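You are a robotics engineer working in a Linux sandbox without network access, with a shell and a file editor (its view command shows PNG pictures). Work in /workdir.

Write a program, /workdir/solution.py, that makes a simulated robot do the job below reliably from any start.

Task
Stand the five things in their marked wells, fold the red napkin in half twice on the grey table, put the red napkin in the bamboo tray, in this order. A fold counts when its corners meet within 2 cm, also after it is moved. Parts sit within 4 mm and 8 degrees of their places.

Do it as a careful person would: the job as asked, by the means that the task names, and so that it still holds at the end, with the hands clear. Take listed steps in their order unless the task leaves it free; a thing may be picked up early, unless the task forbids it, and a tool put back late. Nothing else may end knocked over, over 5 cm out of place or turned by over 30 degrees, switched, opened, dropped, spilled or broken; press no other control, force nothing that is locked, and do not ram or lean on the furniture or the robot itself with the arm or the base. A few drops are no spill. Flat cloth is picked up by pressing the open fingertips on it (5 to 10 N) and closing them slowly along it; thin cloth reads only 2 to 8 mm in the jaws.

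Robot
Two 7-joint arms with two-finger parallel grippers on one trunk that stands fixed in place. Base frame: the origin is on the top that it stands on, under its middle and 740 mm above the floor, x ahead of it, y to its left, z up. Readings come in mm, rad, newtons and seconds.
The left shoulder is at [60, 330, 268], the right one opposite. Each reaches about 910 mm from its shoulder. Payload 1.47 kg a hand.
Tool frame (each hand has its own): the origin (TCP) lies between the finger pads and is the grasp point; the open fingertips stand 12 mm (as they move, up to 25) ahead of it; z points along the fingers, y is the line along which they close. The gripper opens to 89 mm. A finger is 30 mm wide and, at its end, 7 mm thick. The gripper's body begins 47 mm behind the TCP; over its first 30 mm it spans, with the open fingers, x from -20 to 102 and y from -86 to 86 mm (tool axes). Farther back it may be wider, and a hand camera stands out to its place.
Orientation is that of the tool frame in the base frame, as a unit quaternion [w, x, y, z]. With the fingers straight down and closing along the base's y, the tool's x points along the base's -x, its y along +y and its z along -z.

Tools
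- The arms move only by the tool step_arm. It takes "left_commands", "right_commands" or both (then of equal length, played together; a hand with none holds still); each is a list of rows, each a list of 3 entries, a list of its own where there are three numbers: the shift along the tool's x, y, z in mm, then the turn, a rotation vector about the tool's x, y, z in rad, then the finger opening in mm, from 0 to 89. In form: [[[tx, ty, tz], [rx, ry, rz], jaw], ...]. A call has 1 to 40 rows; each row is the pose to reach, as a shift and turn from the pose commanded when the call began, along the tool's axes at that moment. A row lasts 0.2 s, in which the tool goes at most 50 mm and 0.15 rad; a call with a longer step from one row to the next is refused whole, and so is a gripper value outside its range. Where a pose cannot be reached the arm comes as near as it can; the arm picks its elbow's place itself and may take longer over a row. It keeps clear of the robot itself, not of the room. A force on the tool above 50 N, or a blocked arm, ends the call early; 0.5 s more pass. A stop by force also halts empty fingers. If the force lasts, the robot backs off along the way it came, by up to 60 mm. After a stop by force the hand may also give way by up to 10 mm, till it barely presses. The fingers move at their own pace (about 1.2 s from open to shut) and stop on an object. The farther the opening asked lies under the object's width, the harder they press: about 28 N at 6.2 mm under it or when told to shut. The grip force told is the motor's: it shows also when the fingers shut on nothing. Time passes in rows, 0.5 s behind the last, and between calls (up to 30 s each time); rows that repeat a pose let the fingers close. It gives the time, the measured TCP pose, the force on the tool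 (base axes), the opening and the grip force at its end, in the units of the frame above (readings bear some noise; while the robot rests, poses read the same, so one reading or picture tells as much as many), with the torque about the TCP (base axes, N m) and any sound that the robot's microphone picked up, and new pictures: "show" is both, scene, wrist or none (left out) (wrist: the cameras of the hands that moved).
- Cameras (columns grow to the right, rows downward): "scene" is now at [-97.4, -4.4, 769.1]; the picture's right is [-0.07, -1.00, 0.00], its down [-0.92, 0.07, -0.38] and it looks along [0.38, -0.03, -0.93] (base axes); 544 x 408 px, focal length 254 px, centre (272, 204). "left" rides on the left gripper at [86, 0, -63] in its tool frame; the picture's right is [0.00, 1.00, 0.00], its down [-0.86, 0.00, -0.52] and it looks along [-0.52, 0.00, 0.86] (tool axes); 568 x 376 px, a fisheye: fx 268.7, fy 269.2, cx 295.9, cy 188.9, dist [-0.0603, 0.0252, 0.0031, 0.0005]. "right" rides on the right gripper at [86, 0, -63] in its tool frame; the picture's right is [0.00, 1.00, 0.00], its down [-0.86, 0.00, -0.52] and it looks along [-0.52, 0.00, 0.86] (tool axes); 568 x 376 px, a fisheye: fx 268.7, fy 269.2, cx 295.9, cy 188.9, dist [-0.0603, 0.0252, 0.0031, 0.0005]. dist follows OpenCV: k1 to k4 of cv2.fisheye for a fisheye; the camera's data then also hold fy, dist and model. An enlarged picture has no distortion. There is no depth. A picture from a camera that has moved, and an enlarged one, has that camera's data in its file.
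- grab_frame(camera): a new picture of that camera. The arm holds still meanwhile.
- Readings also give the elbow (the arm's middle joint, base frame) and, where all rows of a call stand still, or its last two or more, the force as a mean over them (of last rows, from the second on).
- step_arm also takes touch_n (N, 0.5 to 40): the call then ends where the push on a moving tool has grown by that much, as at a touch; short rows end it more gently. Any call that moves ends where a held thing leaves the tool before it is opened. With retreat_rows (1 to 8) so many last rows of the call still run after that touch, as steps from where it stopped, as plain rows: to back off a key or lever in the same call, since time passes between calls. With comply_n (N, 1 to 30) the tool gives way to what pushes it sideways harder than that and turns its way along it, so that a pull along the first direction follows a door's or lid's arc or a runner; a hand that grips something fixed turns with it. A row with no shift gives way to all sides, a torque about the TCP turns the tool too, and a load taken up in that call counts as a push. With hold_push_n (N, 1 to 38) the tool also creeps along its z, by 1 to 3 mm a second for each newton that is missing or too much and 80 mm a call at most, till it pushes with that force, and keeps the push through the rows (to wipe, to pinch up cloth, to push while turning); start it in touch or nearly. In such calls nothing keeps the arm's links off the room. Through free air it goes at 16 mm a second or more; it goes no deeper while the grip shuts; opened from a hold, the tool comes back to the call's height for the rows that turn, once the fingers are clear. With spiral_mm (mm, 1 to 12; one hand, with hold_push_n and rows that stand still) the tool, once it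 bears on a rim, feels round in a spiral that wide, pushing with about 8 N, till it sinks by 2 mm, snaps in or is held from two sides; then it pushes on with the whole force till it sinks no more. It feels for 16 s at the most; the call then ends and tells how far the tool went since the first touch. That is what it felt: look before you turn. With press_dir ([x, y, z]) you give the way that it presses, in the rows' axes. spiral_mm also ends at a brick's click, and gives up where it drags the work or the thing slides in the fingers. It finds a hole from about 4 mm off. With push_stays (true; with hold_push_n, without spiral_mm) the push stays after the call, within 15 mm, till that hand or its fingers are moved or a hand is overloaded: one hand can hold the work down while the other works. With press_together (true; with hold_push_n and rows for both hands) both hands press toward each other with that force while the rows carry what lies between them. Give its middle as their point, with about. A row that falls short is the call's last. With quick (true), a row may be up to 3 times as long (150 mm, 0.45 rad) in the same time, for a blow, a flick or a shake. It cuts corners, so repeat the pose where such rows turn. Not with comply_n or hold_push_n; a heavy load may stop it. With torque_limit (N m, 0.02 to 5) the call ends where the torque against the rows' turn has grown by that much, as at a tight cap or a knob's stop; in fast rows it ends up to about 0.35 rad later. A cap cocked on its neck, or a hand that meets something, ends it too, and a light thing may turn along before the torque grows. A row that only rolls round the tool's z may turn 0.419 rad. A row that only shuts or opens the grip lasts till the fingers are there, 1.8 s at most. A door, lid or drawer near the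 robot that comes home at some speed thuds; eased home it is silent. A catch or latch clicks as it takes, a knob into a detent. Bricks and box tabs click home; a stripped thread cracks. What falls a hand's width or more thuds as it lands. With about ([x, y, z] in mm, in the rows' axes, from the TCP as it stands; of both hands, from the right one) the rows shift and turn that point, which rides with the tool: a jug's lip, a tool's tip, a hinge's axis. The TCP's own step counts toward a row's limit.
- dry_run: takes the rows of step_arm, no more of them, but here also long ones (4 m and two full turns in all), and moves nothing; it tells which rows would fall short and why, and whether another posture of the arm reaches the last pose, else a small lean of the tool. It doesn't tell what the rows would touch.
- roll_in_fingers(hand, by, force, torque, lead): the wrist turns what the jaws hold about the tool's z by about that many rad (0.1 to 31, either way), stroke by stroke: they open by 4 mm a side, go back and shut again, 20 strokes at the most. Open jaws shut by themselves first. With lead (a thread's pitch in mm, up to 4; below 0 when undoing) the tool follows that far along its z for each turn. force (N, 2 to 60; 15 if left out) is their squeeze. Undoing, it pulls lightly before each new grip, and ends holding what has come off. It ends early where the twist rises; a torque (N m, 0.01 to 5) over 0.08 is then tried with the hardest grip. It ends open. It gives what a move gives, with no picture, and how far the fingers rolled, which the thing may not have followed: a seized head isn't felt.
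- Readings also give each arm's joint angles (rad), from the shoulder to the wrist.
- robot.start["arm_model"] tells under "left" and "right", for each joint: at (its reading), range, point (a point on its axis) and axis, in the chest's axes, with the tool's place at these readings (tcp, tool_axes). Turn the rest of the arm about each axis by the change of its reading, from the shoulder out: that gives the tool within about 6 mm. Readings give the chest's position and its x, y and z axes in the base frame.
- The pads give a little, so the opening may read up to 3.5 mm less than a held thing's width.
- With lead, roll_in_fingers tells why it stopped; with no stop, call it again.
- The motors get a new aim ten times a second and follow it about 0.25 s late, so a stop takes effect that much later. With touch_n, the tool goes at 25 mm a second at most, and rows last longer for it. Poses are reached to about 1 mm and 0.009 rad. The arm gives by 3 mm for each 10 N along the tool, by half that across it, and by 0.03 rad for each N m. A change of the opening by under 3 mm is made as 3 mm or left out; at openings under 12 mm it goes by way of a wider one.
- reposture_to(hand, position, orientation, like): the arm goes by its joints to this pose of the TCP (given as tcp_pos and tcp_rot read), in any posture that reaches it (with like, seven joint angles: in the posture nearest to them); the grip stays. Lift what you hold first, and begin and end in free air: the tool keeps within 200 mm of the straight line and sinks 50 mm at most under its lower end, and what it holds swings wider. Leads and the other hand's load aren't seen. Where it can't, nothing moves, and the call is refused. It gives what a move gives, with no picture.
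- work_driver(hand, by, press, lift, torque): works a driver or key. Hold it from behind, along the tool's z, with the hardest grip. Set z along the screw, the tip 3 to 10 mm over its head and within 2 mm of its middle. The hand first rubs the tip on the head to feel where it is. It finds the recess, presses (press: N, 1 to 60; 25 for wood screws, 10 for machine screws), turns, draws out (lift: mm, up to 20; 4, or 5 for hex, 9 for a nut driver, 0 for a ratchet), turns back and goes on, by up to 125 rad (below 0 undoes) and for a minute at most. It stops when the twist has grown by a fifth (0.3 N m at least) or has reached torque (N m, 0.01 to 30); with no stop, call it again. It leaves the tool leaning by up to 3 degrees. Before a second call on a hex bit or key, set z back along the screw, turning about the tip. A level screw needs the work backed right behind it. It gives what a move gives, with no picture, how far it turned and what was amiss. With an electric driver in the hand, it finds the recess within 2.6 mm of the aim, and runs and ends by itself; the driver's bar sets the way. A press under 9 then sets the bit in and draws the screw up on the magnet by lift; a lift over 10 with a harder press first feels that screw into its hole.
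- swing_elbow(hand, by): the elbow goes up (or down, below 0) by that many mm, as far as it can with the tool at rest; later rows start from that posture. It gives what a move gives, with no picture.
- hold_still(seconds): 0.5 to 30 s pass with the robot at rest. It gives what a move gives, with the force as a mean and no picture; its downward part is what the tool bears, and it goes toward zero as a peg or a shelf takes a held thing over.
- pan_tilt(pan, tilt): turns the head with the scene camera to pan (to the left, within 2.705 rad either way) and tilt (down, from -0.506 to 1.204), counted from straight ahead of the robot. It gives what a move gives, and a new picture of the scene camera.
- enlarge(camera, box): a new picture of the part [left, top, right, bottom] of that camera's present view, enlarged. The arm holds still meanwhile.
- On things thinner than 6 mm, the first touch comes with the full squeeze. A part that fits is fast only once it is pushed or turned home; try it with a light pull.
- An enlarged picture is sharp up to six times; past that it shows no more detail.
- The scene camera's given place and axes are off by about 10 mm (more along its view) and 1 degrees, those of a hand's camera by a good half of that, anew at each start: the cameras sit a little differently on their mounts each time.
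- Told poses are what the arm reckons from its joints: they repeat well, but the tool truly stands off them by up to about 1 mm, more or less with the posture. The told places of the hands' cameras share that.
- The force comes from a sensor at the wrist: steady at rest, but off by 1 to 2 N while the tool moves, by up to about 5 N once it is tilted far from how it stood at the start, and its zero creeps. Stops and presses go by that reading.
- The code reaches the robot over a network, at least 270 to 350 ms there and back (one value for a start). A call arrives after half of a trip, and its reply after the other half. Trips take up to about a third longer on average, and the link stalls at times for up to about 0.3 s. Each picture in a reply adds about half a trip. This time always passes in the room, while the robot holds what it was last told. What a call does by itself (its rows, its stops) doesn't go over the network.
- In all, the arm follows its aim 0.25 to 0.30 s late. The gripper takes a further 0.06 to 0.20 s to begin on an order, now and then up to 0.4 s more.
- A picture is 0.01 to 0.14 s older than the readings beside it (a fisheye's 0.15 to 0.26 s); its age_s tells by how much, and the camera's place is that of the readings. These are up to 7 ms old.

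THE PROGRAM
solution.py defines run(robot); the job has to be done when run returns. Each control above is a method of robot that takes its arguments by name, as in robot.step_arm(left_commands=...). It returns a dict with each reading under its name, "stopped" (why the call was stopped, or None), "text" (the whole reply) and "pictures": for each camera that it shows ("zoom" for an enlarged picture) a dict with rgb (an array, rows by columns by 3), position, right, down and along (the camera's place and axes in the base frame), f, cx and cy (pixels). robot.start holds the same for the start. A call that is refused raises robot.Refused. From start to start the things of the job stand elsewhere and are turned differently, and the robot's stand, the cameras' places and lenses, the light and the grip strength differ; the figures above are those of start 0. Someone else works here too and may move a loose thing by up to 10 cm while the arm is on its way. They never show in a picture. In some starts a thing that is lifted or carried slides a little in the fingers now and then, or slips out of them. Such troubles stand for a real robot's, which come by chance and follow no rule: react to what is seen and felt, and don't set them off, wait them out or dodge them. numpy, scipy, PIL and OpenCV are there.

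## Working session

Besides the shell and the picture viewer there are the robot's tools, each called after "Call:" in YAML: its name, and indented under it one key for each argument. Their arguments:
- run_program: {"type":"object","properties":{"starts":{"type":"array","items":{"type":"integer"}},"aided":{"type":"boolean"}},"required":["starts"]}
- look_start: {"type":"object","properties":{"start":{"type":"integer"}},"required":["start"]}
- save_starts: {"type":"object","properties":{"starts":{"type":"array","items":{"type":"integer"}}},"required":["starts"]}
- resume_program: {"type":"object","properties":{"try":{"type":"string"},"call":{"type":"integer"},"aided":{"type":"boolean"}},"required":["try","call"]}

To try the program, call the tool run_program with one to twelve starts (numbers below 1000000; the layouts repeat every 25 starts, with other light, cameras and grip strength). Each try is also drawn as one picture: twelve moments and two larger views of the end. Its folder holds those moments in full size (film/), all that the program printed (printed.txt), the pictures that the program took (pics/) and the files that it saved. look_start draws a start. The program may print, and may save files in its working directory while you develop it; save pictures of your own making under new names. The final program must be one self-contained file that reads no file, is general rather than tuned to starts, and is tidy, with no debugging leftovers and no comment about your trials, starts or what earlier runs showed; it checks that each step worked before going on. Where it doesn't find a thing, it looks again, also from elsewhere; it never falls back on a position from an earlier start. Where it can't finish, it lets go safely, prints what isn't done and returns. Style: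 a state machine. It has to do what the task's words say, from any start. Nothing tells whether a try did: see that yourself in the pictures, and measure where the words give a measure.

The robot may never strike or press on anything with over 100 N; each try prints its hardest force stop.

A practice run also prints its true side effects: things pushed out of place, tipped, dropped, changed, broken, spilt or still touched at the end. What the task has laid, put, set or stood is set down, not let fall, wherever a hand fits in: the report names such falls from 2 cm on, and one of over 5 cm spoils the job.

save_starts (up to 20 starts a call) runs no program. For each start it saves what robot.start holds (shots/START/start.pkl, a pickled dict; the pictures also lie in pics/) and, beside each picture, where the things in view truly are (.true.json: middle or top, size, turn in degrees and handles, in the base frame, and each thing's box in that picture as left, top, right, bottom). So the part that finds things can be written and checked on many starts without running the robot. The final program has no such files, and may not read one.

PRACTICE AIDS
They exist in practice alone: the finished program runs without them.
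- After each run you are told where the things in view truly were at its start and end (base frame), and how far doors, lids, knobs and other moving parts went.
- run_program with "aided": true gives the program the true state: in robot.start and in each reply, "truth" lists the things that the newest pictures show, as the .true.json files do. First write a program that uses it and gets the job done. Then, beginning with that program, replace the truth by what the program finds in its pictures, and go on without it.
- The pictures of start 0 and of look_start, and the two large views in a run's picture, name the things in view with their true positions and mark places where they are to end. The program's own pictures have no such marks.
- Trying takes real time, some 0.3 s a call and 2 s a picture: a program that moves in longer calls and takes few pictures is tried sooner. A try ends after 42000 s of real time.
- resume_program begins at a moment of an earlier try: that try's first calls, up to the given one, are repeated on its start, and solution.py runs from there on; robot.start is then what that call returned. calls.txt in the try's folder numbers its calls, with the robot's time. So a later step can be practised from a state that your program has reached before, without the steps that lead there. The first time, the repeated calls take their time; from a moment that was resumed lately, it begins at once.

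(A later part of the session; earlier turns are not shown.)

```bash
cd /workdir && cat src/d_cloth.py
```

```text
# ---------------------------------------------------------------- the napkin

CLOTH_PLAN = Plan((20, -520), (560, 480), 1.0)
OUTLINE_STEP = 2.0
SIDE = 332.0            # of the open napkin
LAYER = 1.0             # what the jaws read for each layer of it


def redness_of(view):
    """Above zero where a pixel has the napkin's colour; yellow and brown stay below."""
    shades = shades_of(view)
    return shades[..., 1] + np.minimum(shades[..., 2], 0.1)


def evenly(loop, step):
    """A closed line, drawn anew with points about step apart."""
    loop = np.vstack([loop, loop[:1]])
    run = np.r_[0, np.cumsum(length(np.diff(loop, axis=0)))]
    stops = np.linspace(0, run[-1], int(run[-1] / step), endpoint=False)
    return np.stack([np.interp(stops, run, loop[:, k]) for k in (0, 1)], -1)


def area_of(loop):
    """The area within a closed line; below zero if it runs clockwise."""
    return cv2.contourArea(np.asarray(loop, np.float32), True)


def red_patches(view, z):
    """1 for each cell of the plan that shows the napkin's colour at that height."""
    red = CLOTH_PLAN.draw(view, redness_of(view) * view.open_part(), z)
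    level = np.clip(0.45 * cv2.dilate(red, np.ones((7, 7))), 0.17, 0.6)
    return cv2.morphologyEx((red > level).astype(np.uint8), cv2.MORPH_CLOSE, np.ones((3, 3)))


def has_moved(view, outline, height):
    """Whether the napkin, at most that high, shows well beyond the outline that it had."""
    outside = np.ones(CLOTH_PLAN.places.shape[:2], np.uint8)
    cv2.fillPoly(outside, [CLOTH_PLAN.pixel_of(outline).round().astype(np.int32)], 0)
    distance, places = cv2.distanceTransform(outside, cv2.DIST_L2, 3), CLOTH_PLAN.places
    rays = [places + (view.place[:2] - places) * z / view.place[2] for z in np.linspace(0, height, 4)]
    beyond = np.min([cv2.remap(distance, CLOTH_PLAN.pixel_of(ray).astype(np.float32), None, 1) for ray in rays], 0)
    return np.sum(red_patches(view, 0.0) & (beyond > 8) & (beyond < 60)) > 600


def napkin_outline(view, z=1.0):
    """The outline of the largest red patch at that height, anticlockwise, or None."""
    loops = cv2.findContours(red_patches(view, z), cv2.RETR_EXTERNAL, cv2.CHAIN_APPROX_NONE)[0]
    loop = max(loops, key=cv2.contourArea, default=None)
    if loop is None or cv2.contourArea(loop) < 8000:
        return None
    loop = evenly(CLOTH_PLAN.place_of(loop[:, 0]), OUTLINE_STEP)
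    return loop if area_of(loop) > 0 else loop[::-1]


def fit_line(points):
    """A point on the best line, its direction from the first point on, and the points' scatter."""
    middle = points.mean(0)
    way = np.linalg.svd(points - middle, full_matrices=False)[2][0]
    way = way * np.sign(way @ (points[-1] - points[0]))
    return middle, way, float(np.std((points - middle) @ [-way[1], way[0]]))


def crossing(one, other):
    """Where two lines meet, each given as a point and a direction."""
    along = np.linalg.lstsq(np.array([one[1], -other[1]]).T, other[0] - one[0], rcond=None)[0]
    return one[0] + along[0] * one[1]


def distances(points, loop):
    return length(points[:, None] - loop).min(1)


@dataclass
class Tip:
    """A place where the outline juts out. trust is 1 for a flat, square corner of the cloth."""
    place: np.ndarray
    edges: dict     # the ways in which the outline runs on (1) and back (-1) from it
    trust: float
    index: int      # in the outline


def bends_of(outline, span):
    """How far the outline turns to the left at each point, between chords of that many steps."""
    before, after = outline - np.roll(outline, span, 0), np.roll(outline, -span, 0) - outline
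    return wrap(np.arctan2(after[:, 1], after[:, 0]) - np.arctan2(before[:, 1], before[:, 0]))


def tips_of(outline, others):
    """The outline's tips. The outlines from other views part from it where the cloth is raised."""
    bend, tips = bends_of(outline, 10), []
    while len(tips) < 8 and bend.max() > 0.3:
        best = bend.argmax()
        near = np.roll(outline, 20 - best, 0)[:41]
        bend[np.arange(best - 20, best + 21) % len(bend)] = 0
        arrival, departure = fit_line(near[:17]), fit_line(near[-17:])
        skew = wrap(angle_of(departure[1]) - angle_of(arrival[1])) - PI / 2
        bluntness = distances(crossing(arrival, departure)[None], near)[0]
        parallax = min(distances(near[10:31], other).mean() for other in others)
        doubts = np.array([skew / 0.3, bluntness / 5, max(arrival[2], departure[2]) / 1.2, parallax / 1.6])
        place = crossing(arrival, departure) if bluntness < 6 else near[20]
        edges = {1: angle_of(departure[1]), -1: angle_of(-arrival[1])}
        tips.append(Tip(place, edges, 1 / (1 + doubts @ doubts / 2), best))
    return tips


def stretch(outline, first, second):
    """The part of the outline from one tip on to another."""
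    return np.roll(outline, -first.index, 0)[:(second.index - first.index) % len(outline)]


def likely_edges(outline, tips):
    """Pairs of tips, in their order on the outline; those most like the ends of one edge come first:
    sure tips, a side's length apart, with no notch between them."""
    def likeness(pair):
        bends = stretch(bends_of(outline, 6), *pair)
        misfit, notches = len(bends) * OUTLINE_STEP - SIDE, np.maximum(-bends[10:-10], 0).sum() / 6
        return (np.sqrt(pair[0].trust * pair[1].trust) * (0.05 + 1 / (1 + (misfit / 30) ** 2))
                / (1 + (notches / 0.6) ** 2))

    pairs = [pair for pair in permutations(tips, 2) if 170 < length(pair[0].place - pair[1].place) < SIDE + 15]
    return sorted(pairs, key=likeness, reverse=True)


def smooth_sides(outline, tips):
    """Pairs of tips between which a whole side of the napkin lies straight, with the next sides
    running off square. Each comes with a measure of the doubt that both are flat corners."""
    sides = []
    for first, second in permutations(tips, 2):
        run = second.place - first.place
        lack = SIDE - length(run)
        if abs(lack) < 16 and len(stretch(outline, first, second)) * OUTLINE_STEP < 1.2 * SIDE:
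            inward = turned(run, PI / 2) / 4
            bends = (first.place + inward, first.place, second.place, second.place + inward)
            stray = distances(np.vstack([np.linspace(a, b, 12) for a, b in zip(bends, bends[1:])]), outline).max()
            if stray + abs(lack) / 2 < 24:
                sides.append((stray + max(lack, -lack / 2) + 40 * (1 - min(first.trust, second.trust)), first, second))
    return sides


def square_of(outline):
    """The four corners, anticlockwise, of the four-sided figure that best fits the outline,
    and how far the outline strays from it."""
    box = cv2.boxPoints(cv2.minAreaRect(outline.astype(np.float32))).astype(float)
    corners = box if area_of(box) > 0 else box[::-1]
    for _ in range(2):
        ends = [length(outline - corner).argmin() for corner in corners]
        sides = [np.roll(outline, -a, 0)[:(b - a) % len(outline)] for a, b in zip(ends, np.roll(ends, -1))]
        if min(len(side) for side in sides) < 25:
            return corners, np.inf
        lines = [fit_line(side[3:-3]) for side in sides]
        corners = np.array([crossing(lines[i - 1], lines[i]) for i in range(4)])
    frame = evenly(corners, OUTLINE_STEP)
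    return corners, max(distances(outline, frame).max(), distances(frame, outline).max())


def blemish(outline, corner, neighbours):
    """How far the outline stays off a corner, or waves along the sides next to it."""
    near = outline[length(outline - corner) < 60] - corner
    worst = length(near).min(initial=60)
    for neighbour in neighbours:
        along, across = turned(near, -angle_of(neighbour - corner)).T
        beside = across[along > np.maximum(np.abs(across), 8)]
        worst = max(worst, np.ptp(beside) if len(beside) else np.inf)
    return worst


def lies_open(outline, tips, stroked, slack):
    """Whether the outline is the whole napkin's, with no corner turned in.

    Front corners that were stroked over the table's edge hide no fold, though they may curl up a little.
    """
    corners, stray = square_of(outline)
    sides = length(corners - np.roll(corners, 1, 0))
    flaws = [stray - 13, np.abs(sides - SIDE).max() - 11]
    for i, corner in enumerate(corners):
        spot = blemish(outline, corner, corners[[i - 1, i - 3]]) - 8.7
        trust = min(tips, key=lambda tip: length(tip.place - corner)).trust if tips else 0.0
        flaws += [spot - 4] if stroked and corner[0] > corners[:, 0].mean() else [spot, 50 * (0.285 - trust)]
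    return max(flaws) < slack


def middle_lines(outline, tips):
    """The ends of the lines that halve the napkin, measured off from sides that lie smooth; the surest first."""
    half, found = int(SIDE / 2 / OUTLINE_STEP), []
    for _, first, second in smooth_sides(outline, tips):
        sides = (np.roll(outline[::-1], first.index, 0)[:half + 15], np.roll(outline, -second.index, 0)[:half + 15])
        lines = [fit_line(points[3:-3]) for points in (stretch(outline, first, second), *sides)]
        flaws = np.array([(length(second.place - first.place) - SIDE) / 12,
                          *[line[2] / 3 for line in lines], *[lines[0][1] @ line[1] / 0.12 for line in lines[1:]],
                          *[0.25 / tip.trust for tip in (first, second)]])
        ends = [side[np.abs(length(side - tip.place) - SIDE / 2).argmin()]
                for side, tip in zip(sides, (first, second))]
        if np.abs(flaws).max() < 1:
            found.append((flaws @ flaws, np.array(ends)))
    return [ends for _, ends in sorted(found, key=lambda entry: entry[0])]


def folded_corners(outline, folds, front):
    """The outline's corners if it has the shape that so many folds give, or None.

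    The first two are the right and the left end of the short side that lies farthest ahead.
    They are measured off from the far side, for the near one may droop over the table's edge.
    """
    corners, stray = square_of(outline)
    sides = length(corners - np.roll(corners, -1, 0))
    corners = np.roll(corners, -max(range(4), key=lambda i: (corners[i] + corners[i - 3])[0] * (sides[i] < 250)), 0)
    runs, drooping = corners[:2] - corners[:1:-1], corners[:2, 0] > front - 5
    lacks = SIDE / folds + 1 - length(runs)
    widths = length(corners[::2] - corners[1::2]) - SIDE / 2 - 2
    if stray > 9 + 1.5 * folds + 7 * drooping.any() or np.abs(widths).max() > 14 \
            or np.any(np.abs(lacks) > 14 + 40 * drooping):
        return None
    corners[:2] += runs * (lacks / length(runs))[:, None]
    return corners


def edges_at(outline, corner):
    """The x and the y at which the outline's two edges run close by a corner."""
    near, far = np.abs(outline - corner).T, np.abs(outline - corner).T[::-1]
    parts = [line[mask] for line, mask in zip(outline.T, (near < 22) & (far > near + 6) & (far < 45))]
    if min(len(part) for part in parts) < 4:
        raise Trouble("the napkin's corner is not where it was seen")
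    return np.array([np.median(part) for part in parts])
```

```bash
cd /workdir && cat src/a_motion.py
```

```text
from collections import Counter
from dataclasses import dataclass, replace
from functools import lru_cache
from itertools import combinations, islice, permutations, product

import cv2
import numpy as np
from scipy.optimize import least_squares
from scipy.spatial.transform import Rotation

PI = np.pi
HANDS = ("left", "right")
UP = np.array([0.0, 0.0, 1.0])

# Lengths are in mm and angles in rad, in the base frame. A hand's pose is the array
# [x, y, z, heading, pitch, roll]: heading is the way its camera side faces. A positive pitch
# swings the fingers from straight down toward that way, a positive roll to the left of it.

WALL_X = -115.0         # no part of an arm's axis goes farther back than this
FOOT_ROOM = 74.0        # the hand stays this far from the axis of an arm's foot
FINGERTIP = 23.5        # nearly shut fingertips stand this far ahead of the TCP
GIVE = 0.3              # of an arm along its tool, for each newton
HOVER = 170.0           # at this height a hand is clear of all that stands on the table
LEFT_PARK = np.array([0, -0.1, -0.8, 2.0, 0, 1.3, -2.0])    # joint angles, clear of the tray


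class Trouble(Exception):
    """A step did not work out."""


# ---------------------------------------------------------------- geometry

def unit(angle):
    return np.array([np.cos(angle), np.sin(angle)])


def angle_of(vector):
    return float(np.arctan2(vector[1], vector[0]))


def wrap(angle):
    return (angle + PI) % (2 * PI) - PI


def length(vector):
    return np.linalg.norm(vector, axis=-1)


def turned(points, angle):
    """Plane points turned about the origin."""
    c, s = np.cos(angle), np.sin(angle)
    return np.asarray(points) @ np.array([[c, s], [-s, c]])


def at_height(points, z):
    points = np.asarray(points, float)
    return np.concatenate([points, np.zeros(points.shape[:-1] + (1,)) + z], axis=-1)


def ring(count):
    return unit(np.arange(count) * 2 * PI / count).T


def matrix_of(rotvec):
    return cv2.Rodrigues(np.asarray(rotvec, float))[0]


def rotvec_of(matrix):
    return Rotation.from_matrix(matrix).as_rotvec()


def pose_of(xy, z, heading, pitch=0.0, roll=0.0):
    return np.array([xy[0], xy[1], z, heading, pitch, roll], float)


def axes_of(pose):
    """The tool's axes as the columns of a matrix."""
    (c, s), (cp, sp), (cr, sr) = unit(pose[3:]).T
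    pitched = np.array([[cp * c, s, sp * c], [cp * s, -c, sp * s], [sp, 0.0, -cp]])
    return pitched @ [[1, 0, 0], [0, cr, -sr], [0, sr, cr]]


def raised(pose, by):
    return pose + [0, 0, by, 0, 0, 0]


def hovering(pose):
    return raised(pose, max(0.0, HOVER - pose[2]))


def shifted(pose, by):
    return pose + [by[0], by[1], 0, 0, 0, 0]


def steps_between(start, goal, stride, turn=0.14):
    """Poses from after start up to goal, at most stride and turn apart."""
    change = goal - start
    count = int(np.ceil(max(length(change[:3]) / stride, length(change[3:]) / turn, 1)))
    return [start + change * (i + 1) / count for i in range(count)]


def finger_length(opening):
    """How far the fingertips stand ahead of the TCP."""
    return FINGERTIP - 11.5 * (opening / 89) ** 2.6


@lru_cache
def hand_points(opening):
    """Points all over the fingers, knuckles, camera and the body's near end, in the tool frame."""
    half = opening / 2
    parts = [((-15, 15), (half, half + 8), (6, FINGERTIP)),
             ((-15, 15), (half, half + 13), (-20, 5)),
             ((-15, 15), (half, half + 20), (-33, -20)),
             ((-15, 15), (half, half + 32), (-47, -34)),
             ((-20, 20), (0, max(half + 42, 60)), (-77, -47)),
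             ((30, 102), (0, 22), (-85, -45)),
             ((-42, 42), (0, 55), (-140, -80))]
    points = []
    for part in parts:
        lines = [np.linspace(a, b, int(np.ceil((b - a) / 11)) + 1) for a, b in part]
        points.append(np.stack(np.meshgrid(*lines), -1).reshape(-1, 3))
    points = np.vstack(points)
    return np.vstack([points, points * [1, -1, 1]])


def paced(starts, goals, stride):
    """Straight tracks of equal length that bring each hand through its goals, all in step."""
    tracks = {hand: [starts[hand]] for hand in goals}
    for stage in zip(*goals.values()):
        count = max(len(steps_between(track[-1], goal, stride)) for track, goal in zip(tracks.values(), stage))
        for track, goal in zip(tracks.values(), stage):
            track += list(np.linspace(track[-1], goal, count + 1)[1:])
    return {hand: track[1:] for hand, track in tracks.items()}


# ---------------------------------------------------------------- arms

HAND_BALLS = np.array([[0, 0, 0, 25], [0, 28, -55, 32], [0, -28, -55, 32], [70, 0, -65, 36],
                       [0, 0, -110, 48], [0, 0, -180, 48], [0, 0, -240, 32]])   # middle and radius, in the tool frame
MAST_BALLS = np.array([[-15, 0, z, 50] for z in (30, 100, 170)])    # the same for the head's mast


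def room_between(one, other):
    """The least room between two sets of balls."""
    return (length(one[:, None, :3] - other[:, :3]) - one[:, 3:] - other[:, 3]).min()


class Arm:
    """Kinematics of one arm, to foresee where its joints and its elbow will go."""

    def __init__(self, model, chest):
        self.zero = np.array(model["at"])
        self.low, self.high = np.array(model["range"]).T
        self.points = np.array(model["point"]) + chest
        self.axes = np.array(model["axis"]) / length(model["axis"])[:, None]
        self.tcp = np.array(model["tcp"]) + chest
        self.tool = np.array(model["tool_axes"]).T
        self.foot = self.points[0, :2]

    def forward(self, joints):
        """The TCP, the tool's axes, and a point and the direction of each joint's axis."""
        turn, shift = np.eye(3), np.zeros(3)
        points, axes = np.empty((7, 3)), np.empty((7, 3))
        for i in range(7):
            points[i], axes[i] = turn @ self.points[i] + shift, turn @ self.axes[i]
            step = matrix_of(axes[i] * (joints[i] - self.zero[i]))
            turn, shift = step @ turn, step @ (shift - points[i]) + points[i]
        return turn @ self.tcp + shift, turn @ self.tool, points, axes

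    def solve(self, pose, joints, free=np.ones(7), rounds=10):
        """Joint angles for the pose by least change of the free joints, or None."""
        want, usable = axes_of(pose), free
        for _ in range(rounds):
            tcp, tool, points, axes = self.forward(joints)
            error = np.r_[(pose[:3] - tcp) / 300, cv2.Rodrigues(want @ tool.T)[0].ravel()]
            if np.abs(error).max() < 2e-3:
                return joints
            jacobian = np.vstack([np.cross(axes, tcp - points).T / 300, axes.T]) * usable
            change = jacobian.T @ np.linalg.solve(jacobian @ jacobian.T + 1e-4 * np.eye(6), error)
            wanted = joints + change / max(1.0, 2 * np.abs(change).max())
            joints = np.clip(wanted, self.low + 0.05, self.high - 0.05)
            usable = usable * (joints == wanted)
        return None

    def is_sound(self, joints):
        """Whether there is such a posture and its elbow is off the wall."""
        return joints is not None and self.forward(joints)[2][2:5, 0].min() > WALL_X

    def posture(self, pose):
        """Joint angles for the pose with the elbow as straight up as it can be, or None."""
        wrist = pose[:3] - 247 * axes_of(pose)[:, 2]
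        bearing, side = angle_of(wrist[:2] - self.foot), np.sign(self.axes[0, 2])
        seed = np.array([side * bearing, 0, 0, 2.0, 0, 1.1, side * wrap(bearing - pose[3])])
        joints = self.solve(pose, seed, np.array([1, 1, 0, 1, 1, 1, 1]), 30)
        joints = self.solve(pose, seed, rounds=30) if joints is None else joints
        return joints if self.is_sound(joints) else None

    def follow(self, joints, poses):
        """Joint angles after the poses are followed in turn; None if that is unsound."""
        for pose in poses:
            joints = self.solve(pose, joints)
            if not self.is_sound(joints):
                return None
        return joints

    def meets_wall(self, joints, poses):
        """Whether following the poses would swing the elbow back toward the wall."""
        limit = min(WALL_X - 20, self.forward(joints)[2][2:5, 0].min() - 5)
        for pose in poses:
            joints = self.solve(pose, joints)
            if joints is None or self.forward(joints)[2][2:5, 0].min() < limit:
                return joints is not None
        return False

    def foot_room(self, pose, opening):
        """How near the hand comes to the axis of its own arm's foot."""
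        return length((hand_points(opening) @ axes_of(pose).T + pose[:3])[:, :2] - self.foot).min()

    def balls(self, joints):
        """Balls that fill the arm and its hand, as rows of middle and radius."""
        tcp, tool, points, _ = self.forward(joints)
        links = [np.linspace(points[a], points[b], 6) for a, b in ((1, 3), (3, 5))]
        column = np.linspace(at_height(self.foot, 0), points[1], 5)
        return np.vstack([np.c_[np.vstack([column, *links]), np.full(17, 48)],
                          np.c_[HAND_BALLS[:, :3] @ tool.T + tcp, HAND_BALLS[:, 3]]])

    def elbow_lean(self, joints):
        """How far the elbow stands beside the upright plane through shoulder and wrist."""
        points = self.forward(joints)[2][:, :2] - self.foot
        return abs(turned(points[3], -angle_of(points[4]))[1])


class Rig:
    """The robot's controls in terms of poses in the base frame."""

    def __init__(self, robot):
        self.robot = robot
        self.reading = robot.start
        chest = np.array(robot.start["chest position"])
        self.arms = {hand: Arm(robot.start["arm_model"][hand], chest) for hand in HANDS}
        self.jaw = {hand: min(89.0, self.gap(hand)) for hand in HANDS}
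        self.aim = {hand: self.measured(hand) for hand in HANDS}
        self.fix = {camera: np.zeros(6) for camera in HANDS + ("scene",)}

    def gap(self, hand):
        return float(self.reading[hand + "_finger_gap"])

    def force(self, hand):
        return np.array(self.reading[hand + "_force"], float)

    def joints(self, hand):
        return np.array(self.reading[hand + "_joint angles"], float)

    def measured(self, hand):
        w, x, y, z = self.reading[hand + "_tcp_rot"]
        return (np.array(self.reading[hand + "_tcp_pos"], float),
                Rotation.from_quat([x, y, z, w]).as_matrix())

    def pose(self, hand):
        """The pose last commanded."""
        place, axes = self.aim[hand]
        return np.r_[place, angle_of(axes[:, 0]), np.arcsin(axes[2, 0]), np.arctan2(-axes[2, 1], -axes[2, 2])]

    def rows(self, hand, poses, jaws):
        place, axes = self.aim[hand]
        return [[(axes.T @ (pose[:3] - place)).tolist(),
                 rotvec_of(axes.T @ axes_of(pose)).tolist(), float(jaw)]
                for pose, jaw in zip(poses, jaws)]

    def play(self, tracks, jaws=None, **options):
        """Plays a list of poses for each hand, together. Returns why it stopped, or None.

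        jaws gives a hand one opening, or one for each pose.
        """
        if any(self.arms[hand].meets_wall(self.joints(hand), poses) for hand, poses in tracks.items()):
            return "an elbow would meet the wall"
        count = max(len(poses) for poses in tracks.values())
        jaws = {hand: np.zeros(count) + (jaws or {}).get(hand, self.jaw[hand]) for hand in tracks}
        first = 0
        while first < count:
            last = min(count, first + 40)
            while max(abs(poses[last - 1][3] - poses[first][3]) for poses in tracks.values()) > 2.7:
                last -= 1
            commands = {hand + "_commands": self.rows(hand, poses[first:last], jaws[hand][first:last])
                        for hand, poses in tracks.items()}
            self.reading = self.robot.step_arm(**commands, **options)
            stopped = self.reading["stopped"]
            for hand, poses in tracks.items():
                self.jaw[hand] = float(jaws[hand][last - 1])
                self.aim[hand] = poses[last - 1][:3].copy(), axes_of(poses[last - 1])
                if "hold_push_n" in options and not stopped:
                    self.aim[hand][0][2] = self.measured(hand)[0][2] - GIVE * self.force(hand)[2]
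                elif stopped or self.lag(hand) > 6:
                    self.aim[hand] = self.measured(hand)
            if stopped:
                return stopped
            first = last
        return None

    def lag(self, hand):
        return float(length(self.measured(hand)[0] - self.aim[hand][0]))

    def lines(self, goals, stride=45.0):
        """Tracks in straight lines through each hand's goals, turning the short way to the first."""
        starts = {hand: self.pose(hand) for hand in goals}
        for hand, start in starts.items():
            start[3] = goals[hand][0][3] + wrap(start[3] - goals[hand][0][3])
        return paced(starts, goals, stride)

    def move(self, goals, stride=45.0, jaw=None):
        """Moves the hands in straight lines through their goals, and checks that they arrive."""
        stopped = self.play(self.lines(goals, stride), None if jaw is None else dict.fromkeys(goals, jaw))
        if stopped or any(length(self.measured(hand)[0] - poses[-1][:3]) > 6 for hand, poses in goals.items()):
            raise Trouble(stopped or "a hand fell short of its goal")

    def feel(self, goals, stride, force):
        """Moves the hands slowly toward their goals. Returns whether they met something."""
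        return bool(self.play(self.lines(goals, stride), touch_n=force))

    def set_jaws(self, hands, opening):
        self.play({hand: [self.pose(hand)] for hand in hands}, dict.fromkeys(hands, opening))

    def reaches(self, goals):
        """Whether the robot itself finds each hand's goals in reach, taken in turn."""
        commands = {hand + "_commands": self.rows(hand, poses, [self.jaw[hand]] * len(poses))
                    for hand, poses in goals.items()}
        return "short" not in self.robot.dry_run(**commands)["text"]

    def can_follow(self, hand, goals):
        """Whether an arm can take its hand through the goals from its present posture, and stay sound."""
        poses = self.lines({hand: goals})[hand]
        return self.arms[hand].follow(self.joints(hand), poses) is not None and self.reaches({hand: goals})

    def room_along(self, goals, obstacles):
        """The least room between the arms while the hands go through their goals.

        It is below zero where an arm cannot follow, or meets the robot or a ball given as an obstacle.
        """
        tracks = paced({hand: poses[0] for hand, poses in goals.items()}, goals, 70)
        joints = {hand: self.arms[hand].posture(poses[0]) for hand, poses in goals.items()}
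        room = np.inf
        for stage in zip(*tracks.values()):
            for hand, pose in zip(tracks, stage):
                if joints[hand] is not None:
                    joints[hand] = self.arms[hand].follow(joints[hand], [pose])
                if joints[hand] is None or self.arms[hand].foot_room(pose, 44) < FOOT_ROOM:
                    return -np.inf
            arms = [self.arms[hand].balls(joints[hand]) for hand in joints]
            room = min([room] + [room_between(*pair) for pair in combinations(arms, 2)])
            if room < 0 or room_between(np.vstack(arms), np.vstack([obstacles, MAST_BALLS])) < 0:
                return -np.inf
        return room

    def repose(self, hand, joints):
        """Brings an arm into a posture by its joints, through free air."""
        if self.pose(hand)[2] < HOVER / 2:
            self.move({hand: [hovering(self.pose(hand))]}, 25)
        place, axes = self.arms[hand].forward(joints)[:2]
        x, y, z, w = Rotation.from_matrix(axes).as_quat()
        try:
            self.reading = self.robot.reposture_to(hand=hand, position=place.tolist(),
                                                   orientation=[w, x, y, z], like=joints.tolist())
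        except self.robot.Refused as refusal:
            raise Trouble(f"the {hand} arm cannot change its posture: {refusal}")
        self.aim[hand] = place, axes
        if self.reading["stopped"] or self.lag(hand) > 6:
            self.aim[hand] = self.measured(hand)
            raise Trouble(f"the {hand} arm did not arrive")

    def park_left(self):
        """Takes the left arm out of the way; where no way is found, from a little farther to the left."""
        for attempts_left in (3, 2, 1, 0) if np.abs(self.joints("left") - LEFT_PARK).max() > 0.3 else ():
            try:
                return self.repose("left", LEFT_PARK)
            except Trouble:
                if not attempts_left:
                    raise
                self.play(self.lines({"left": [self.pose("left") + (15, 90, 40, 0, 0, 0)]}))

    def route(self, hand, goal):
        """A straight way to the goal that keeps the arm sound and its elbow up, or None."""
        arm, poses = self.arms[hand], self.lines({hand: [goal]})[hand]
        joints = arm.follow(self.joints(hand), poses)
        return poses if joints is not None and arm.elbow_lean(joints) < 90 else None

    def travel(self, hand, goal, jaw=None):
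        """Takes an empty hand to a pose in free air: straight if it can, else by its joints."""
        poses = self.route(hand, goal)
        if poses is None or self.play({hand: poses}, None if jaw is None else {hand: jaw}) \
                or length(self.measured(hand)[0] - goal[:3]) > 6:
            joints = self.arms[hand].posture(goal)
            if joints is None:
                raise Trouble(f"the {hand} hand cannot reach its goal")
            self.repose(hand, joints)
            if jaw is not None and abs(jaw - self.gap(hand)) > 2:
                self.set_jaws([hand], jaw)

    def look(self, camera, around=None):
        """A new picture at rest: the whole view, or enlarged so that it just holds the points."""
        self.reading = self.robot.hold_still(seconds=0.5)
        if around is None:
            picture = self.robot.grab_frame(camera=camera)["pictures"][camera]
        else:
            whole = self.foreseen(camera)
            pixels = whole.project(np.asarray(around, float))
            size = np.array(whole.rgb.shape[1::-1])
            box = np.r_[np.clip(pixels.min(0), 0, size - 20), np.clip(pixels.max(0) + 1, 20, size)]
            picture = self.robot.enlarge(camera=camera, box=[int(v) for v in box])["pictures"]["zoom"]
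        return View(picture, self.fix[camera], self.hand_of(camera))

    def hand_of(self, camera):
        return (*self.measured(camera), self.gap(camera)) if camera in HANDS else None

    def foreseen(self, camera):
        """The camera's view from where it is now, with the picture taken at the start."""
        picture = dict(self.robot.start["pictures"][camera])
        if camera in HANDS:
            place, axes = self.measured(camera)
            picture["position"] = place + axes @ CAMERA_PLACE
            picture["right"], picture["down"], picture["along"] = CAMERA_AXES @ axes.T
        return View(picture, self.fix[camera])
```

```bash
cd /workdir && cat dev/t72.py && python3 dev/t72.py all 2>&1 | tail -150
```

```text
import glob,re,sys,numpy as np
for f in sorted(glob.glob('runs/0[56]*/log.txt')):
    L=open(f).read().split('\n'); st=''; sq=None; true=None
    for i,l in enumerate(L):
        if l.startswith('STATE'): st=l.split()[1]
        if l.startswith('   square'): sq=eval(l.split('square')[1].split('sides')[0])
        if l.startswith('   TRUE'): true=eval(l[8:l.index(']]')+2])
        m=re.match(r'   scooped \[(.*)\]',l)
        if m:
            g=[float(x) for x in m.group(1).split(',')]
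            nxt=[x for x in L[i+1:i+12] if x.startswith(('   TRUE','Trouble'))][:1]
            back=np.sort(np.array(sq)[:,0])[:2]; jut=back+(333 if st=='fold_again' else 167)-500.6
            if len(sys.argv)>1 or max(g)>5.2: print(f[5:17].replace('_start',' ').strip('/l'),st,g,'jut',jut.round(),'zmin',min(c[2] for c in true),'->',nxt[0][:120] if nxt else '')
053 0 fold_again [2.4, 2.0] jut [16. 19.] zmin -10 -> Trouble: a hand fell short of its goal
055 0 fold_again [2.4, 2.8] jut [17. 18.] zmin -9 ->    TRUE [[173, 60, 4], [197, 68, 1], [193, 69, 7], [174, 59, 1]] 0.27 top 18.0 max 25.0
055 0 stow [7.2, 2.8] jut [20. 26.] zmin 1 ->    TRUE [[266, 320, 10], [283, 332, 6], [274, 331, 11], [267, 319, 7]] 0.27 top 20.0 max 21.0
058 0 fold_again [2.0, 2.0] jut [18. 21.] zmin -10 ->    TRUE [[182, 70, 3], [188, 72, 4], [185, 69, 1], [186, 74, 1]] 0.27 top 16.0 max 6.0
058 0 stow [4.4, 3.6] jut [22. 23.] zmin 1 ->    TRUE [[255, 326, 8], [258, 326, 10], [258, 325, 6], [255, 328, 7]] 0.27 top 16.0 max 5.0
058 13 fold_again [2.4, 2.4] jut [16. 17.] zmin -5 ->    TRUE [[196, 69, 6], [190, 69, 1], [193, 69, 4], [188, 67, 4]] 0.26 top 15.0 max 8.0
058 13 stow [12.4, 2.8] jut [23. 24.] zmin 1 ->    TRUE [[257, 322, 6], [254, 306, 6], [272, 247, 6], [252, 246, 6]] 0.26 top 44.0 max 76.0
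058 19 fold_again [10.3, 1.9] jut [16. 19.] zmin -10 ->    TRUE [[192, 67, 1], [196, 71, 5], [194, 72, 10], [215, 73, 6]] 0.26 top 32.0 max 24.0
058 9 fold_again [2.4, 11.9] jut [15. 16.] zmin -7 ->    TRUE [[196, 72, 5], [199, 75, 1], [199, 77, 2], [193, 74, 1]] 0.26 top 19.0 max 7.0
058 9 stow [3.8, 14.3] jut [25. 26.] zmin 1 ->    TRUE [[263, 323, 13], [264, 322, 6], [261, 324, 6], [269, 303, 8]] 0.26 top 23.0 max 23.0
060 36 fold_again [10.3, 2.0] jut [22. 23.] zmin -15 ->    TRUE [[520, 37, -31], [512, 37, -32], [203, 51, 1], [209, 52, 5]] 0.47 top 14.0 max 319.0
060 36 fold_again [2.4, 13.2] jut [18. 19.] zmin -11 ->    TRUE [[194, 35, 1], [197, 38, 2], [514, 28, -22], [512, 37, -14]] 0.49 top 15.0 max 321.0
060 36 fold_again [3.3, 3.5] jut [26. 27.] zmin -22 ->    TRUE [[193, 37, 1], [203, 45, 2], [191, 37, 21], [231, 20, 21]] 0.26 top 24.0 max 46.0
060 36 stow [7.3, 13.2] jut [26. 28.] zmin 1 ->    TRUE [[364, 24, 1], [376, 33, 2], [368, 28, 21], [410, 12, 21]] 0.25 top 24.0 max 52.0
060 37 fold_again [2.0, 2.3] jut [16. 17.] zmin -8 ->    TRUE [[185, 69, 5], [186, 70, 1], [184, 70, 2], [185, 69, 4]] 0.26 top 14.0 max 4.0
060 37 stow [5.0, 4.3] jut [27. 27.] zmin 1 ->    TRUE [[257, 332, 11], [258, 333, 6], [257, 334, 7], [256, 333, 10]] 0.26 top 18.0 max 5.0
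060 41 fold_again [2.7, 2.4] jut [15. 16.] zmin -9 ->    TRUE [[189, 68, 5], [186, 69, 1], [188, 70, 1], [183, 67, 3]] 0.26 top 15.0 max 6.0
060 41 stow [10.9, 3.2] jut [27. 28.] zmin 1 ->    TRUE [[370, 78, 5], [364, 77, 1], [366, 78, 1], [362, 76, 3]] 0.26 top 8.0 max 8.0
060 41 stow [4.1, 2.7] jut [27. 30.] zmin 1 ->    TRUE [[373, 80, 5], [368, 80, 1], [370, 80, 1], [366, 78, 3]] 0.24 top 8.0 max 8.0
060 42 fold_again [2.7, 2.3] jut [15. 18.] zmin -10 ->    TRUE [[186, 72, 1], [182, 69, 1], [186, 68, 4], [186, 69, 1]] 0.26 top 13.0 max 5.0
060 42 stow [4.6, 3.0] jut [27. 28.] zmin 1 ->    TRUE [[370, 84, 1], [367, 81, 1], [371, 80, 5], [369, 80, 1]] 0.25 top 8.0 max 6.0
060 45 fold_again [2.3, 2.0] jut [13. 21.] zmin -10 ->    TRUE [[185, 58, 6], [177, 51, 1], [182, 49, 2], [176, 54, 1]] 0.26 top 15.0 max 12.0
060 45 stow [12.1, 3.2] jut [27. 27.] zmin 1 ->    TRUE [[371, 77, 5], [360, 70, 1], [365, 68, 2], [360, 73, 1]] 0.27 top 9.0 max 14.0
060 45 stow [12.1, 3.2] jut [24. 29.] zmin 1 ->    TRUE [[370, 74, 5], [359, 67, 1], [364, 65, 2], [358, 70, 1]] 0.26 top 9.0 max 14.0
060 45 stow [12.1, 4.3] jut [23. 33.] zmin 1 ->    TRUE [[370, 74, 5], [359, 66, 1], [364, 64, 2], [358, 69, 1]] 0.26 top 9.0 max 14.0
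060 45 stow [12.1, 3.2] jut [23. 34.] zmin 1 ->    TRUE [[252, 320, 7], [253, 316, 6], [257, 254, 6], [249, 251, 6]] 0.26 top 38.0 max 69.0
062 47 fold_again [1.9, 1.9] jut [20. 21.] zmin -14 ->    TRUE [[183, 69, 4], [193, 71, 9], [186, 65, 1], [188, 68, 1]] 0.27 top 15.0 max 12.0
062 48 fold_again [1.9, 1.9] jut [24. 26.] zmin -22 ->    TRUE [[195, 72, 1], [189, 68, 10], [192, 71, 9], [194, 70, 1]] 0.25 top 17.0 max 12.0
062 51 fold_again [2.0, 2.0] jut [17. 17.] zmin -14 ->    TRUE [[194, 72, 2], [193, 67, 3], [194, 65, 12], [199, 69, 1]] 0.26 top 14.0 max 13.0
062 52 fold_again [2.5, 2.5] jut [21. 25.] zmin -13 ->    TRUE [[191, 68, 2], [186, 67, 2], [193, 64, 4], [196, 64, 1]] 0.26 top 15.0 max 10.0
062 54 fold_again [1.9, 2.6] jut [ 8. 21.] zmin 1 ->    TRUE [[183, 54, 2], [193, 51, 3], [193, 51, 4], [189, 53, 1]] 0.27 top 16.0 max 11.0
062 55 fold_again [2.3, 2.3] jut [21. 21.] zmin -13 ->    TRUE [[189, 69, 2], [197, 68, 6], [191, 67, 1], [198, 67, 2]] 0.27 top 17.0 max 9.0
062 56 fold_again [2.0, 2.0] jut [26. 27.] zmin -21 ->    TRUE [[186, 74, 1], [196, 73, 7], [187, 68, 1], [194, 74, 1]] 0.26 top 14.0 max 12.0
062 58 fold_again [2.8, 2.0] jut [19. 22.] zmin -9 ->    TRUE [[196, 65, 7], [195, 62, 1], [190, 67, 2], [201, 61, 3]] 0.26 top 18.0 max 13.0
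062 58 stow [2.8, 4.0] jut [25. 25.] zmin -9 ->    TRUE [[417, 170, 13], [418, 172, 6], [425, 171, 7], [414, 175, 8]] 0.26 top 22.0 max 12.0
064 60 fold_again [3.2, 2.3] jut [15. 22.] zmin -12 ->    TRUE [[181, 69, 4], [195, 68, 4], [183, 63, 1], [190, 67, 2]] 0.26 top 17.0 max 14.0
064 62 fold_again [2.4, 2.0] jut [23. 23.] zmin -25 ->    TRUE [[193, 72, 5], [190, 69, 1], [191, 70, 2], [183, 68, 9]] 0.27 top 14.0 max 11.0
064 62 stow [3.1, 4.1] jut [18. 24.] zmin -9 ->    TRUE [[411, 169, 12], [417, 173, 6], [418, 174, 7], [420, 174, 15]] 0.27 top 20.0 max 11.0
064 63 fold_again [2.4, 2.0] jut [23. 25.] zmin -29 ->    TRUE [[189, 69, 8], [196, 70, 1], [197, 69, 5], [180, 66, 1]] 0.27 top 21.0 max 18.0
064 63 stow [3.1, 2.0] jut [18. 25.] zmin -8 ->    TRUE [[523, -73, -2], [513, -73, -6], [514, -72, -1], [525, -70, -15]] 0.26 top 21.0 max 18.0
064 63 stow [3.7, 12.9] jut [25. 31.] zmin -15 ->    TRUE [[529, -71, -14], [517, -71, -12], [519, -70, -8], [525, -66, -26]] 0.26 top 19.0 max 19.0
064 63 stow [2.4, 2.4] jut [25. 27.] zmin -16 ->    TRUE [[527, -75, -6], [513, -76, -4], [513, -76, -1], [526, -69, -17]] 0.26 top 18.0 max 22.0
064 63 stow [2.4, 4.4] jut [25. 28.] zmin -17 -> Trouble: the napkin's layers are not in the fingers
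064 63 stow [2.0, 4.1] jut [23. 34.] zmin -22 -> Trouble: the napkin's layers are not in the fingers
064 63 stow [2.7, 2.4] jut [26. 27.] zmin -16 -> Trouble: the napkin's layers are not in the fingers
064 63 stow [3.1, 3.7] jut [28. 28.] zmin -20 ->    TRUE [[426, 168, 20], [406, 166, 6], [405, 171, 10], [417, 169, 6]] 0.27 top 22.0 max 24.0
064 64 fold_again [3.2, 2.0] jut [22. 22.] zmin -11 ->    TRUE [[187, 37, 19], [213, 27, 13], [184, 33, 1], [195, 40, 10]] 0.27 top 21.0 max 32.0
064 64 stow [4.0, 4.0] jut [23. 24.] zmin -7 ->    TRUE [[420, 122, 15], [389, 133, 19], [418, 129, 6], [413, 118, 9]] 0.25 top 29.0 max 33.0
064 67 fold_again [1.9, 1.9] jut [25. 26.] zmin -22 ->    TRUE [[185, 68, 13], [199, 67, 8], [190, 72, 1], [196, 72, 9]] 0.27 top 17.0 max 15.0
064 67 stow [3.2, 3.8] jut [19. 23.] zmin -8 ->    TRUE [[418, 171, 14], [405, 172, 11], [413, 170, 6], [411, 167, 12]] 0.27 top 19.0 max 13.0
064 68 fold_again [2.4, 2.4] jut [20. 23.] zmin -13 ->    TRUE [[183, 62, 1], [191, 60, 3], [188, 62, 1], [192, 66, 1]] 0.27 top 13.0 max 10.0
064 68 stow [3.2, 4.3] jut [22. 27.] zmin -10 ->    TRUE [[420, 168, 7], [412, 170, 10], [415, 168, 6], [414, 166, 6]] 0.26 top 19.0 max 9.0
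064 69 fold_again [3.2, 2.0] jut [25. 29.] zmin -32 ->    TRUE [[216, 71, 24], [199, 78, 1], [202, 79, 1], [217, 62, 7]] 0.24 top 24.0 max 29.0
064 69 stow [3.2, 3.6] jut [27. 29.] zmin -18 ->    TRUE [[405, 177, 23], [420, 171, 6], [419, 173, 7], [402, 186, 17]] 0.27 top 23.0 max 26.0
064 70 fold_again [1.9, 1.9] jut [20. 21.] zmin -17 ->    TRUE [[191, 66, 1], [195, 69, 2], [187, 69, 5], [201, 70, 5]] 0.26 top 14.0 max 14.0
064 70 stow [3.1, 3.6] jut [21. 23.] zmin -9 ->    TRUE [[419, 173, 6], [418, 171, 7], [423, 170, 10], [409, 166, 9]] 0.27 top 20.0 max 15.0
065 71 fold_again [2.0, 13.2] jut [26. 27.] zmin -22 ->    TRUE [[203, 39, 1], [521, 30, -28], [517, 28, -27], [222, 21, 1]] 0.49 top 15.0 max 319.0
065 72 fold_again [1.9, 2.4] jut [25. 25.] zmin -16 ->    TRUE [[193, 45, 1], [186, 45, 2], [195, 43, 4], [197, 45, 1]] 0.26 top 16.0 max 11.0
065 72 stow [3.2, 3.5] jut [30. 30.] zmin -14 ->    TRUE [[417, 170, 6], [419, 168, 7], [409, 169, 9], [416, 169, 6]] 0.26 top 19.0 max 10.0
065 73 fold_again [2.7, 2.7] jut [24. 27.] zmin -12 ->    TRUE [[194, 27, 4], [204, 29, 6], [194, 25, 1], [196, 25, 2]] 0.27 top 23.0 max 12.0
065 73 stow [4.1, 3.1] jut [25. 29.] zmin -13 ->    TRUE [[418, 220, 9], [408, 214, 10], [420, 222, 6], [420, 224, 7]] 0.27 top 21.0 max 16.0
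065 74 fold_again [2.4, 1.9] jut [22. 25.] zmin -26 ->    TRUE [[185, 55, 8], [193, 51, 1], [192, 49, 1], [182, 58, 1]] 0.27 top 18.0 max 13.0
065 74 stow [3.6, 3.6] jut [31. 32.] zmin -18 ->    TRUE [[422, 168, 13], [414, 176, 6], [416, 176, 7], [426, 167, 6]] 0.27 top 23.0 max 15.0
065 76 fold_again [2.8, 2.0] jut [24. 26.] zmin -30 ->    TRUE [[218, 50, 24], [206, 51, 1], [201, 55, 3], [208, 50, 9]] 0.27 top 24.0 max 27.0
065 76 stow [3.2, 4.0] jut [31. 31.] zmin -17 ->    TRUE [[414, 171, 16], [417, 171, 6], [424, 171, 7], [416, 174, 14]] 0.27 top 20.0 max 13.0
065 77 fold_again [2.0, 2.4] jut [26. 26.] zmin -21 ->    TRUE [[187, 42, 6], [203, 44, 5], [190, 36, 1], [195, 42, 1]] 0.27 top 26.0 max 16.0
065 77 stow [13.6, 3.6] jut [33. 34.] zmin -31 ->    TRUE [[520, -124, -48], [516, -125, -31], [501, -116, -46], [503, -119, -46]] 0.21 top 15.0 max 23.0
065 77 stow [10.8, 11.2] jut [35. 35.] zmin -29 ->    TRUE [[519, -121, -46], [518, -123, -31], [505, -116, -45], [505, -122, -47]] 0.2 top 15.0 max 21.0
065 77 stow [0.0, 4.0] jut [41. 45.] zmin -32 ->    TRUE [[522, -120, -48], [530, -121, -28], [504, -116, -47], [505, -121, -50]] 0.21 top 18.0 max 33.0
065 77 stow [11.2, 2.4] jut [42. 44.] zmin -33 -> Trouble: the napkin's layers are not in the fingers
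065 77 stow [4.0, 3.2] jut [41. 45.] zmin -33 ->    TRUE [[410, 167, 7], [409, 169, 26], [334, 150, 6], [354, 171, 6]] 0.26 top 43.0 max 80.0
065 78 fold_again [2.5, 1.9] jut [24. 26.] zmin -21 ->    TRUE [[193, 40, 3], [196, 39, 1], [195, 34, 14], [195, 35, 12]] 0.27 top 14.0 max 14.0
065 78 stow [8.7, 3.7] jut [33. 34.] zmin -20 ->    TRUE [[529, -123, -26], [519, -125, -26], [527, -123, -15], [529, -118, -17]] 0.24 top 10.0 max 15.0
065 78 stow [13.6, 4.0] jut [36. 37.] zmin -28 ->    TRUE [[527, -118, -23], [512, -122, -32], [527, -120, -16], [528, -117, -17]] 0.24 top 10.0 max 22.0
065 78 stow [13.3, 4.0] jut [39. 40.] zmin -33 -> Trouble: the napkin does not show
065 79 fold_again [3.2, 1.9] jut [23. 23.] zmin -15 ->    TRUE [[190, 27, 1], [192, 26, 3], [187, 26, 5], [199, 28, 4]] 0.26 top 14.0 max 12.0
065 79 stow [3.2, 3.2] jut [26. 27.] zmin -17 ->    TRUE [[422, 169, 6], [421, 171, 7], [425, 171, 9], [413, 168, 9]] 0.26 top 21.0 max 12.0
065 80 fold_again [1.9, 2.5] jut [25. 26.] zmin -18 ->    TRUE [[194, 40, 1], [177, 38, 1], [191, 39, 3], [191, 39, 1]] 0.26 top 21.0 max 17.0
065 80 stow [4.0, 3.1] jut [25. 26.] zmin -12 ->    TRUE [[408, 218, 6], [424, 221, 6], [409, 220, 10], [410, 219, 6]] 0.26 top 27.0 max 16.0
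065 81 fold_again [1.9, 1.9] jut [25. 26.] zmin -19 ->    TRUE [[181, 48, 2], [197, 50, 5], [184, 38, 1], [191, 47, 1]] 0.26 top 25.0 max 18.0
065 81 stow [3.8, 3.8] jut [32. 34.] zmin -28 ->    TRUE [[425, 170, 11], [407, 166, 14], [422, 184, 6], [421, 179, 7]] 0.26 top 30.0 max 25.0
065 82 fold_again [2.0, 11.2] jut [20. 31.] zmin -13 ->    TRUE [[516, 38, -24], [515, 38, -28], [195, 31, 1], [203, 35, 4]] 0.47 top 16.0 max 322.0
065 82 fold_again [2.0, 2.0] jut [27. 34.] zmin -28 ->    TRUE [[193, 32, 2], [194, 29, 4], [193, 32, 1], [197, 33, 1]] 0.25 top 14.0 max 6.0
065 82 stow [11.2, 4.0] jut [32. 32.] zmin -21 ->    TRUE [[519, -126, -27], [524, -127, -21], [513, -126, -33], [518, -125, -30]] 0.22 top 12.0 max 16.0
065 82 stow [11.6, 13.5] jut [35. 40.] zmin -32 ->    TRUE [[517, -129, -45], [518, -130, -40], [505, -130, -51], [507, -130, -49]] 0.2 top 10.0 max 17.0
065 82 stow [3.3, 3.3] jut [41. 44.] zmin -36 ->    TRUE [[388, 171, 6], [411, 176, 6], [321, 134, 36], [322, 136, 37]] 0.28 top 43.0 max 104.0
```

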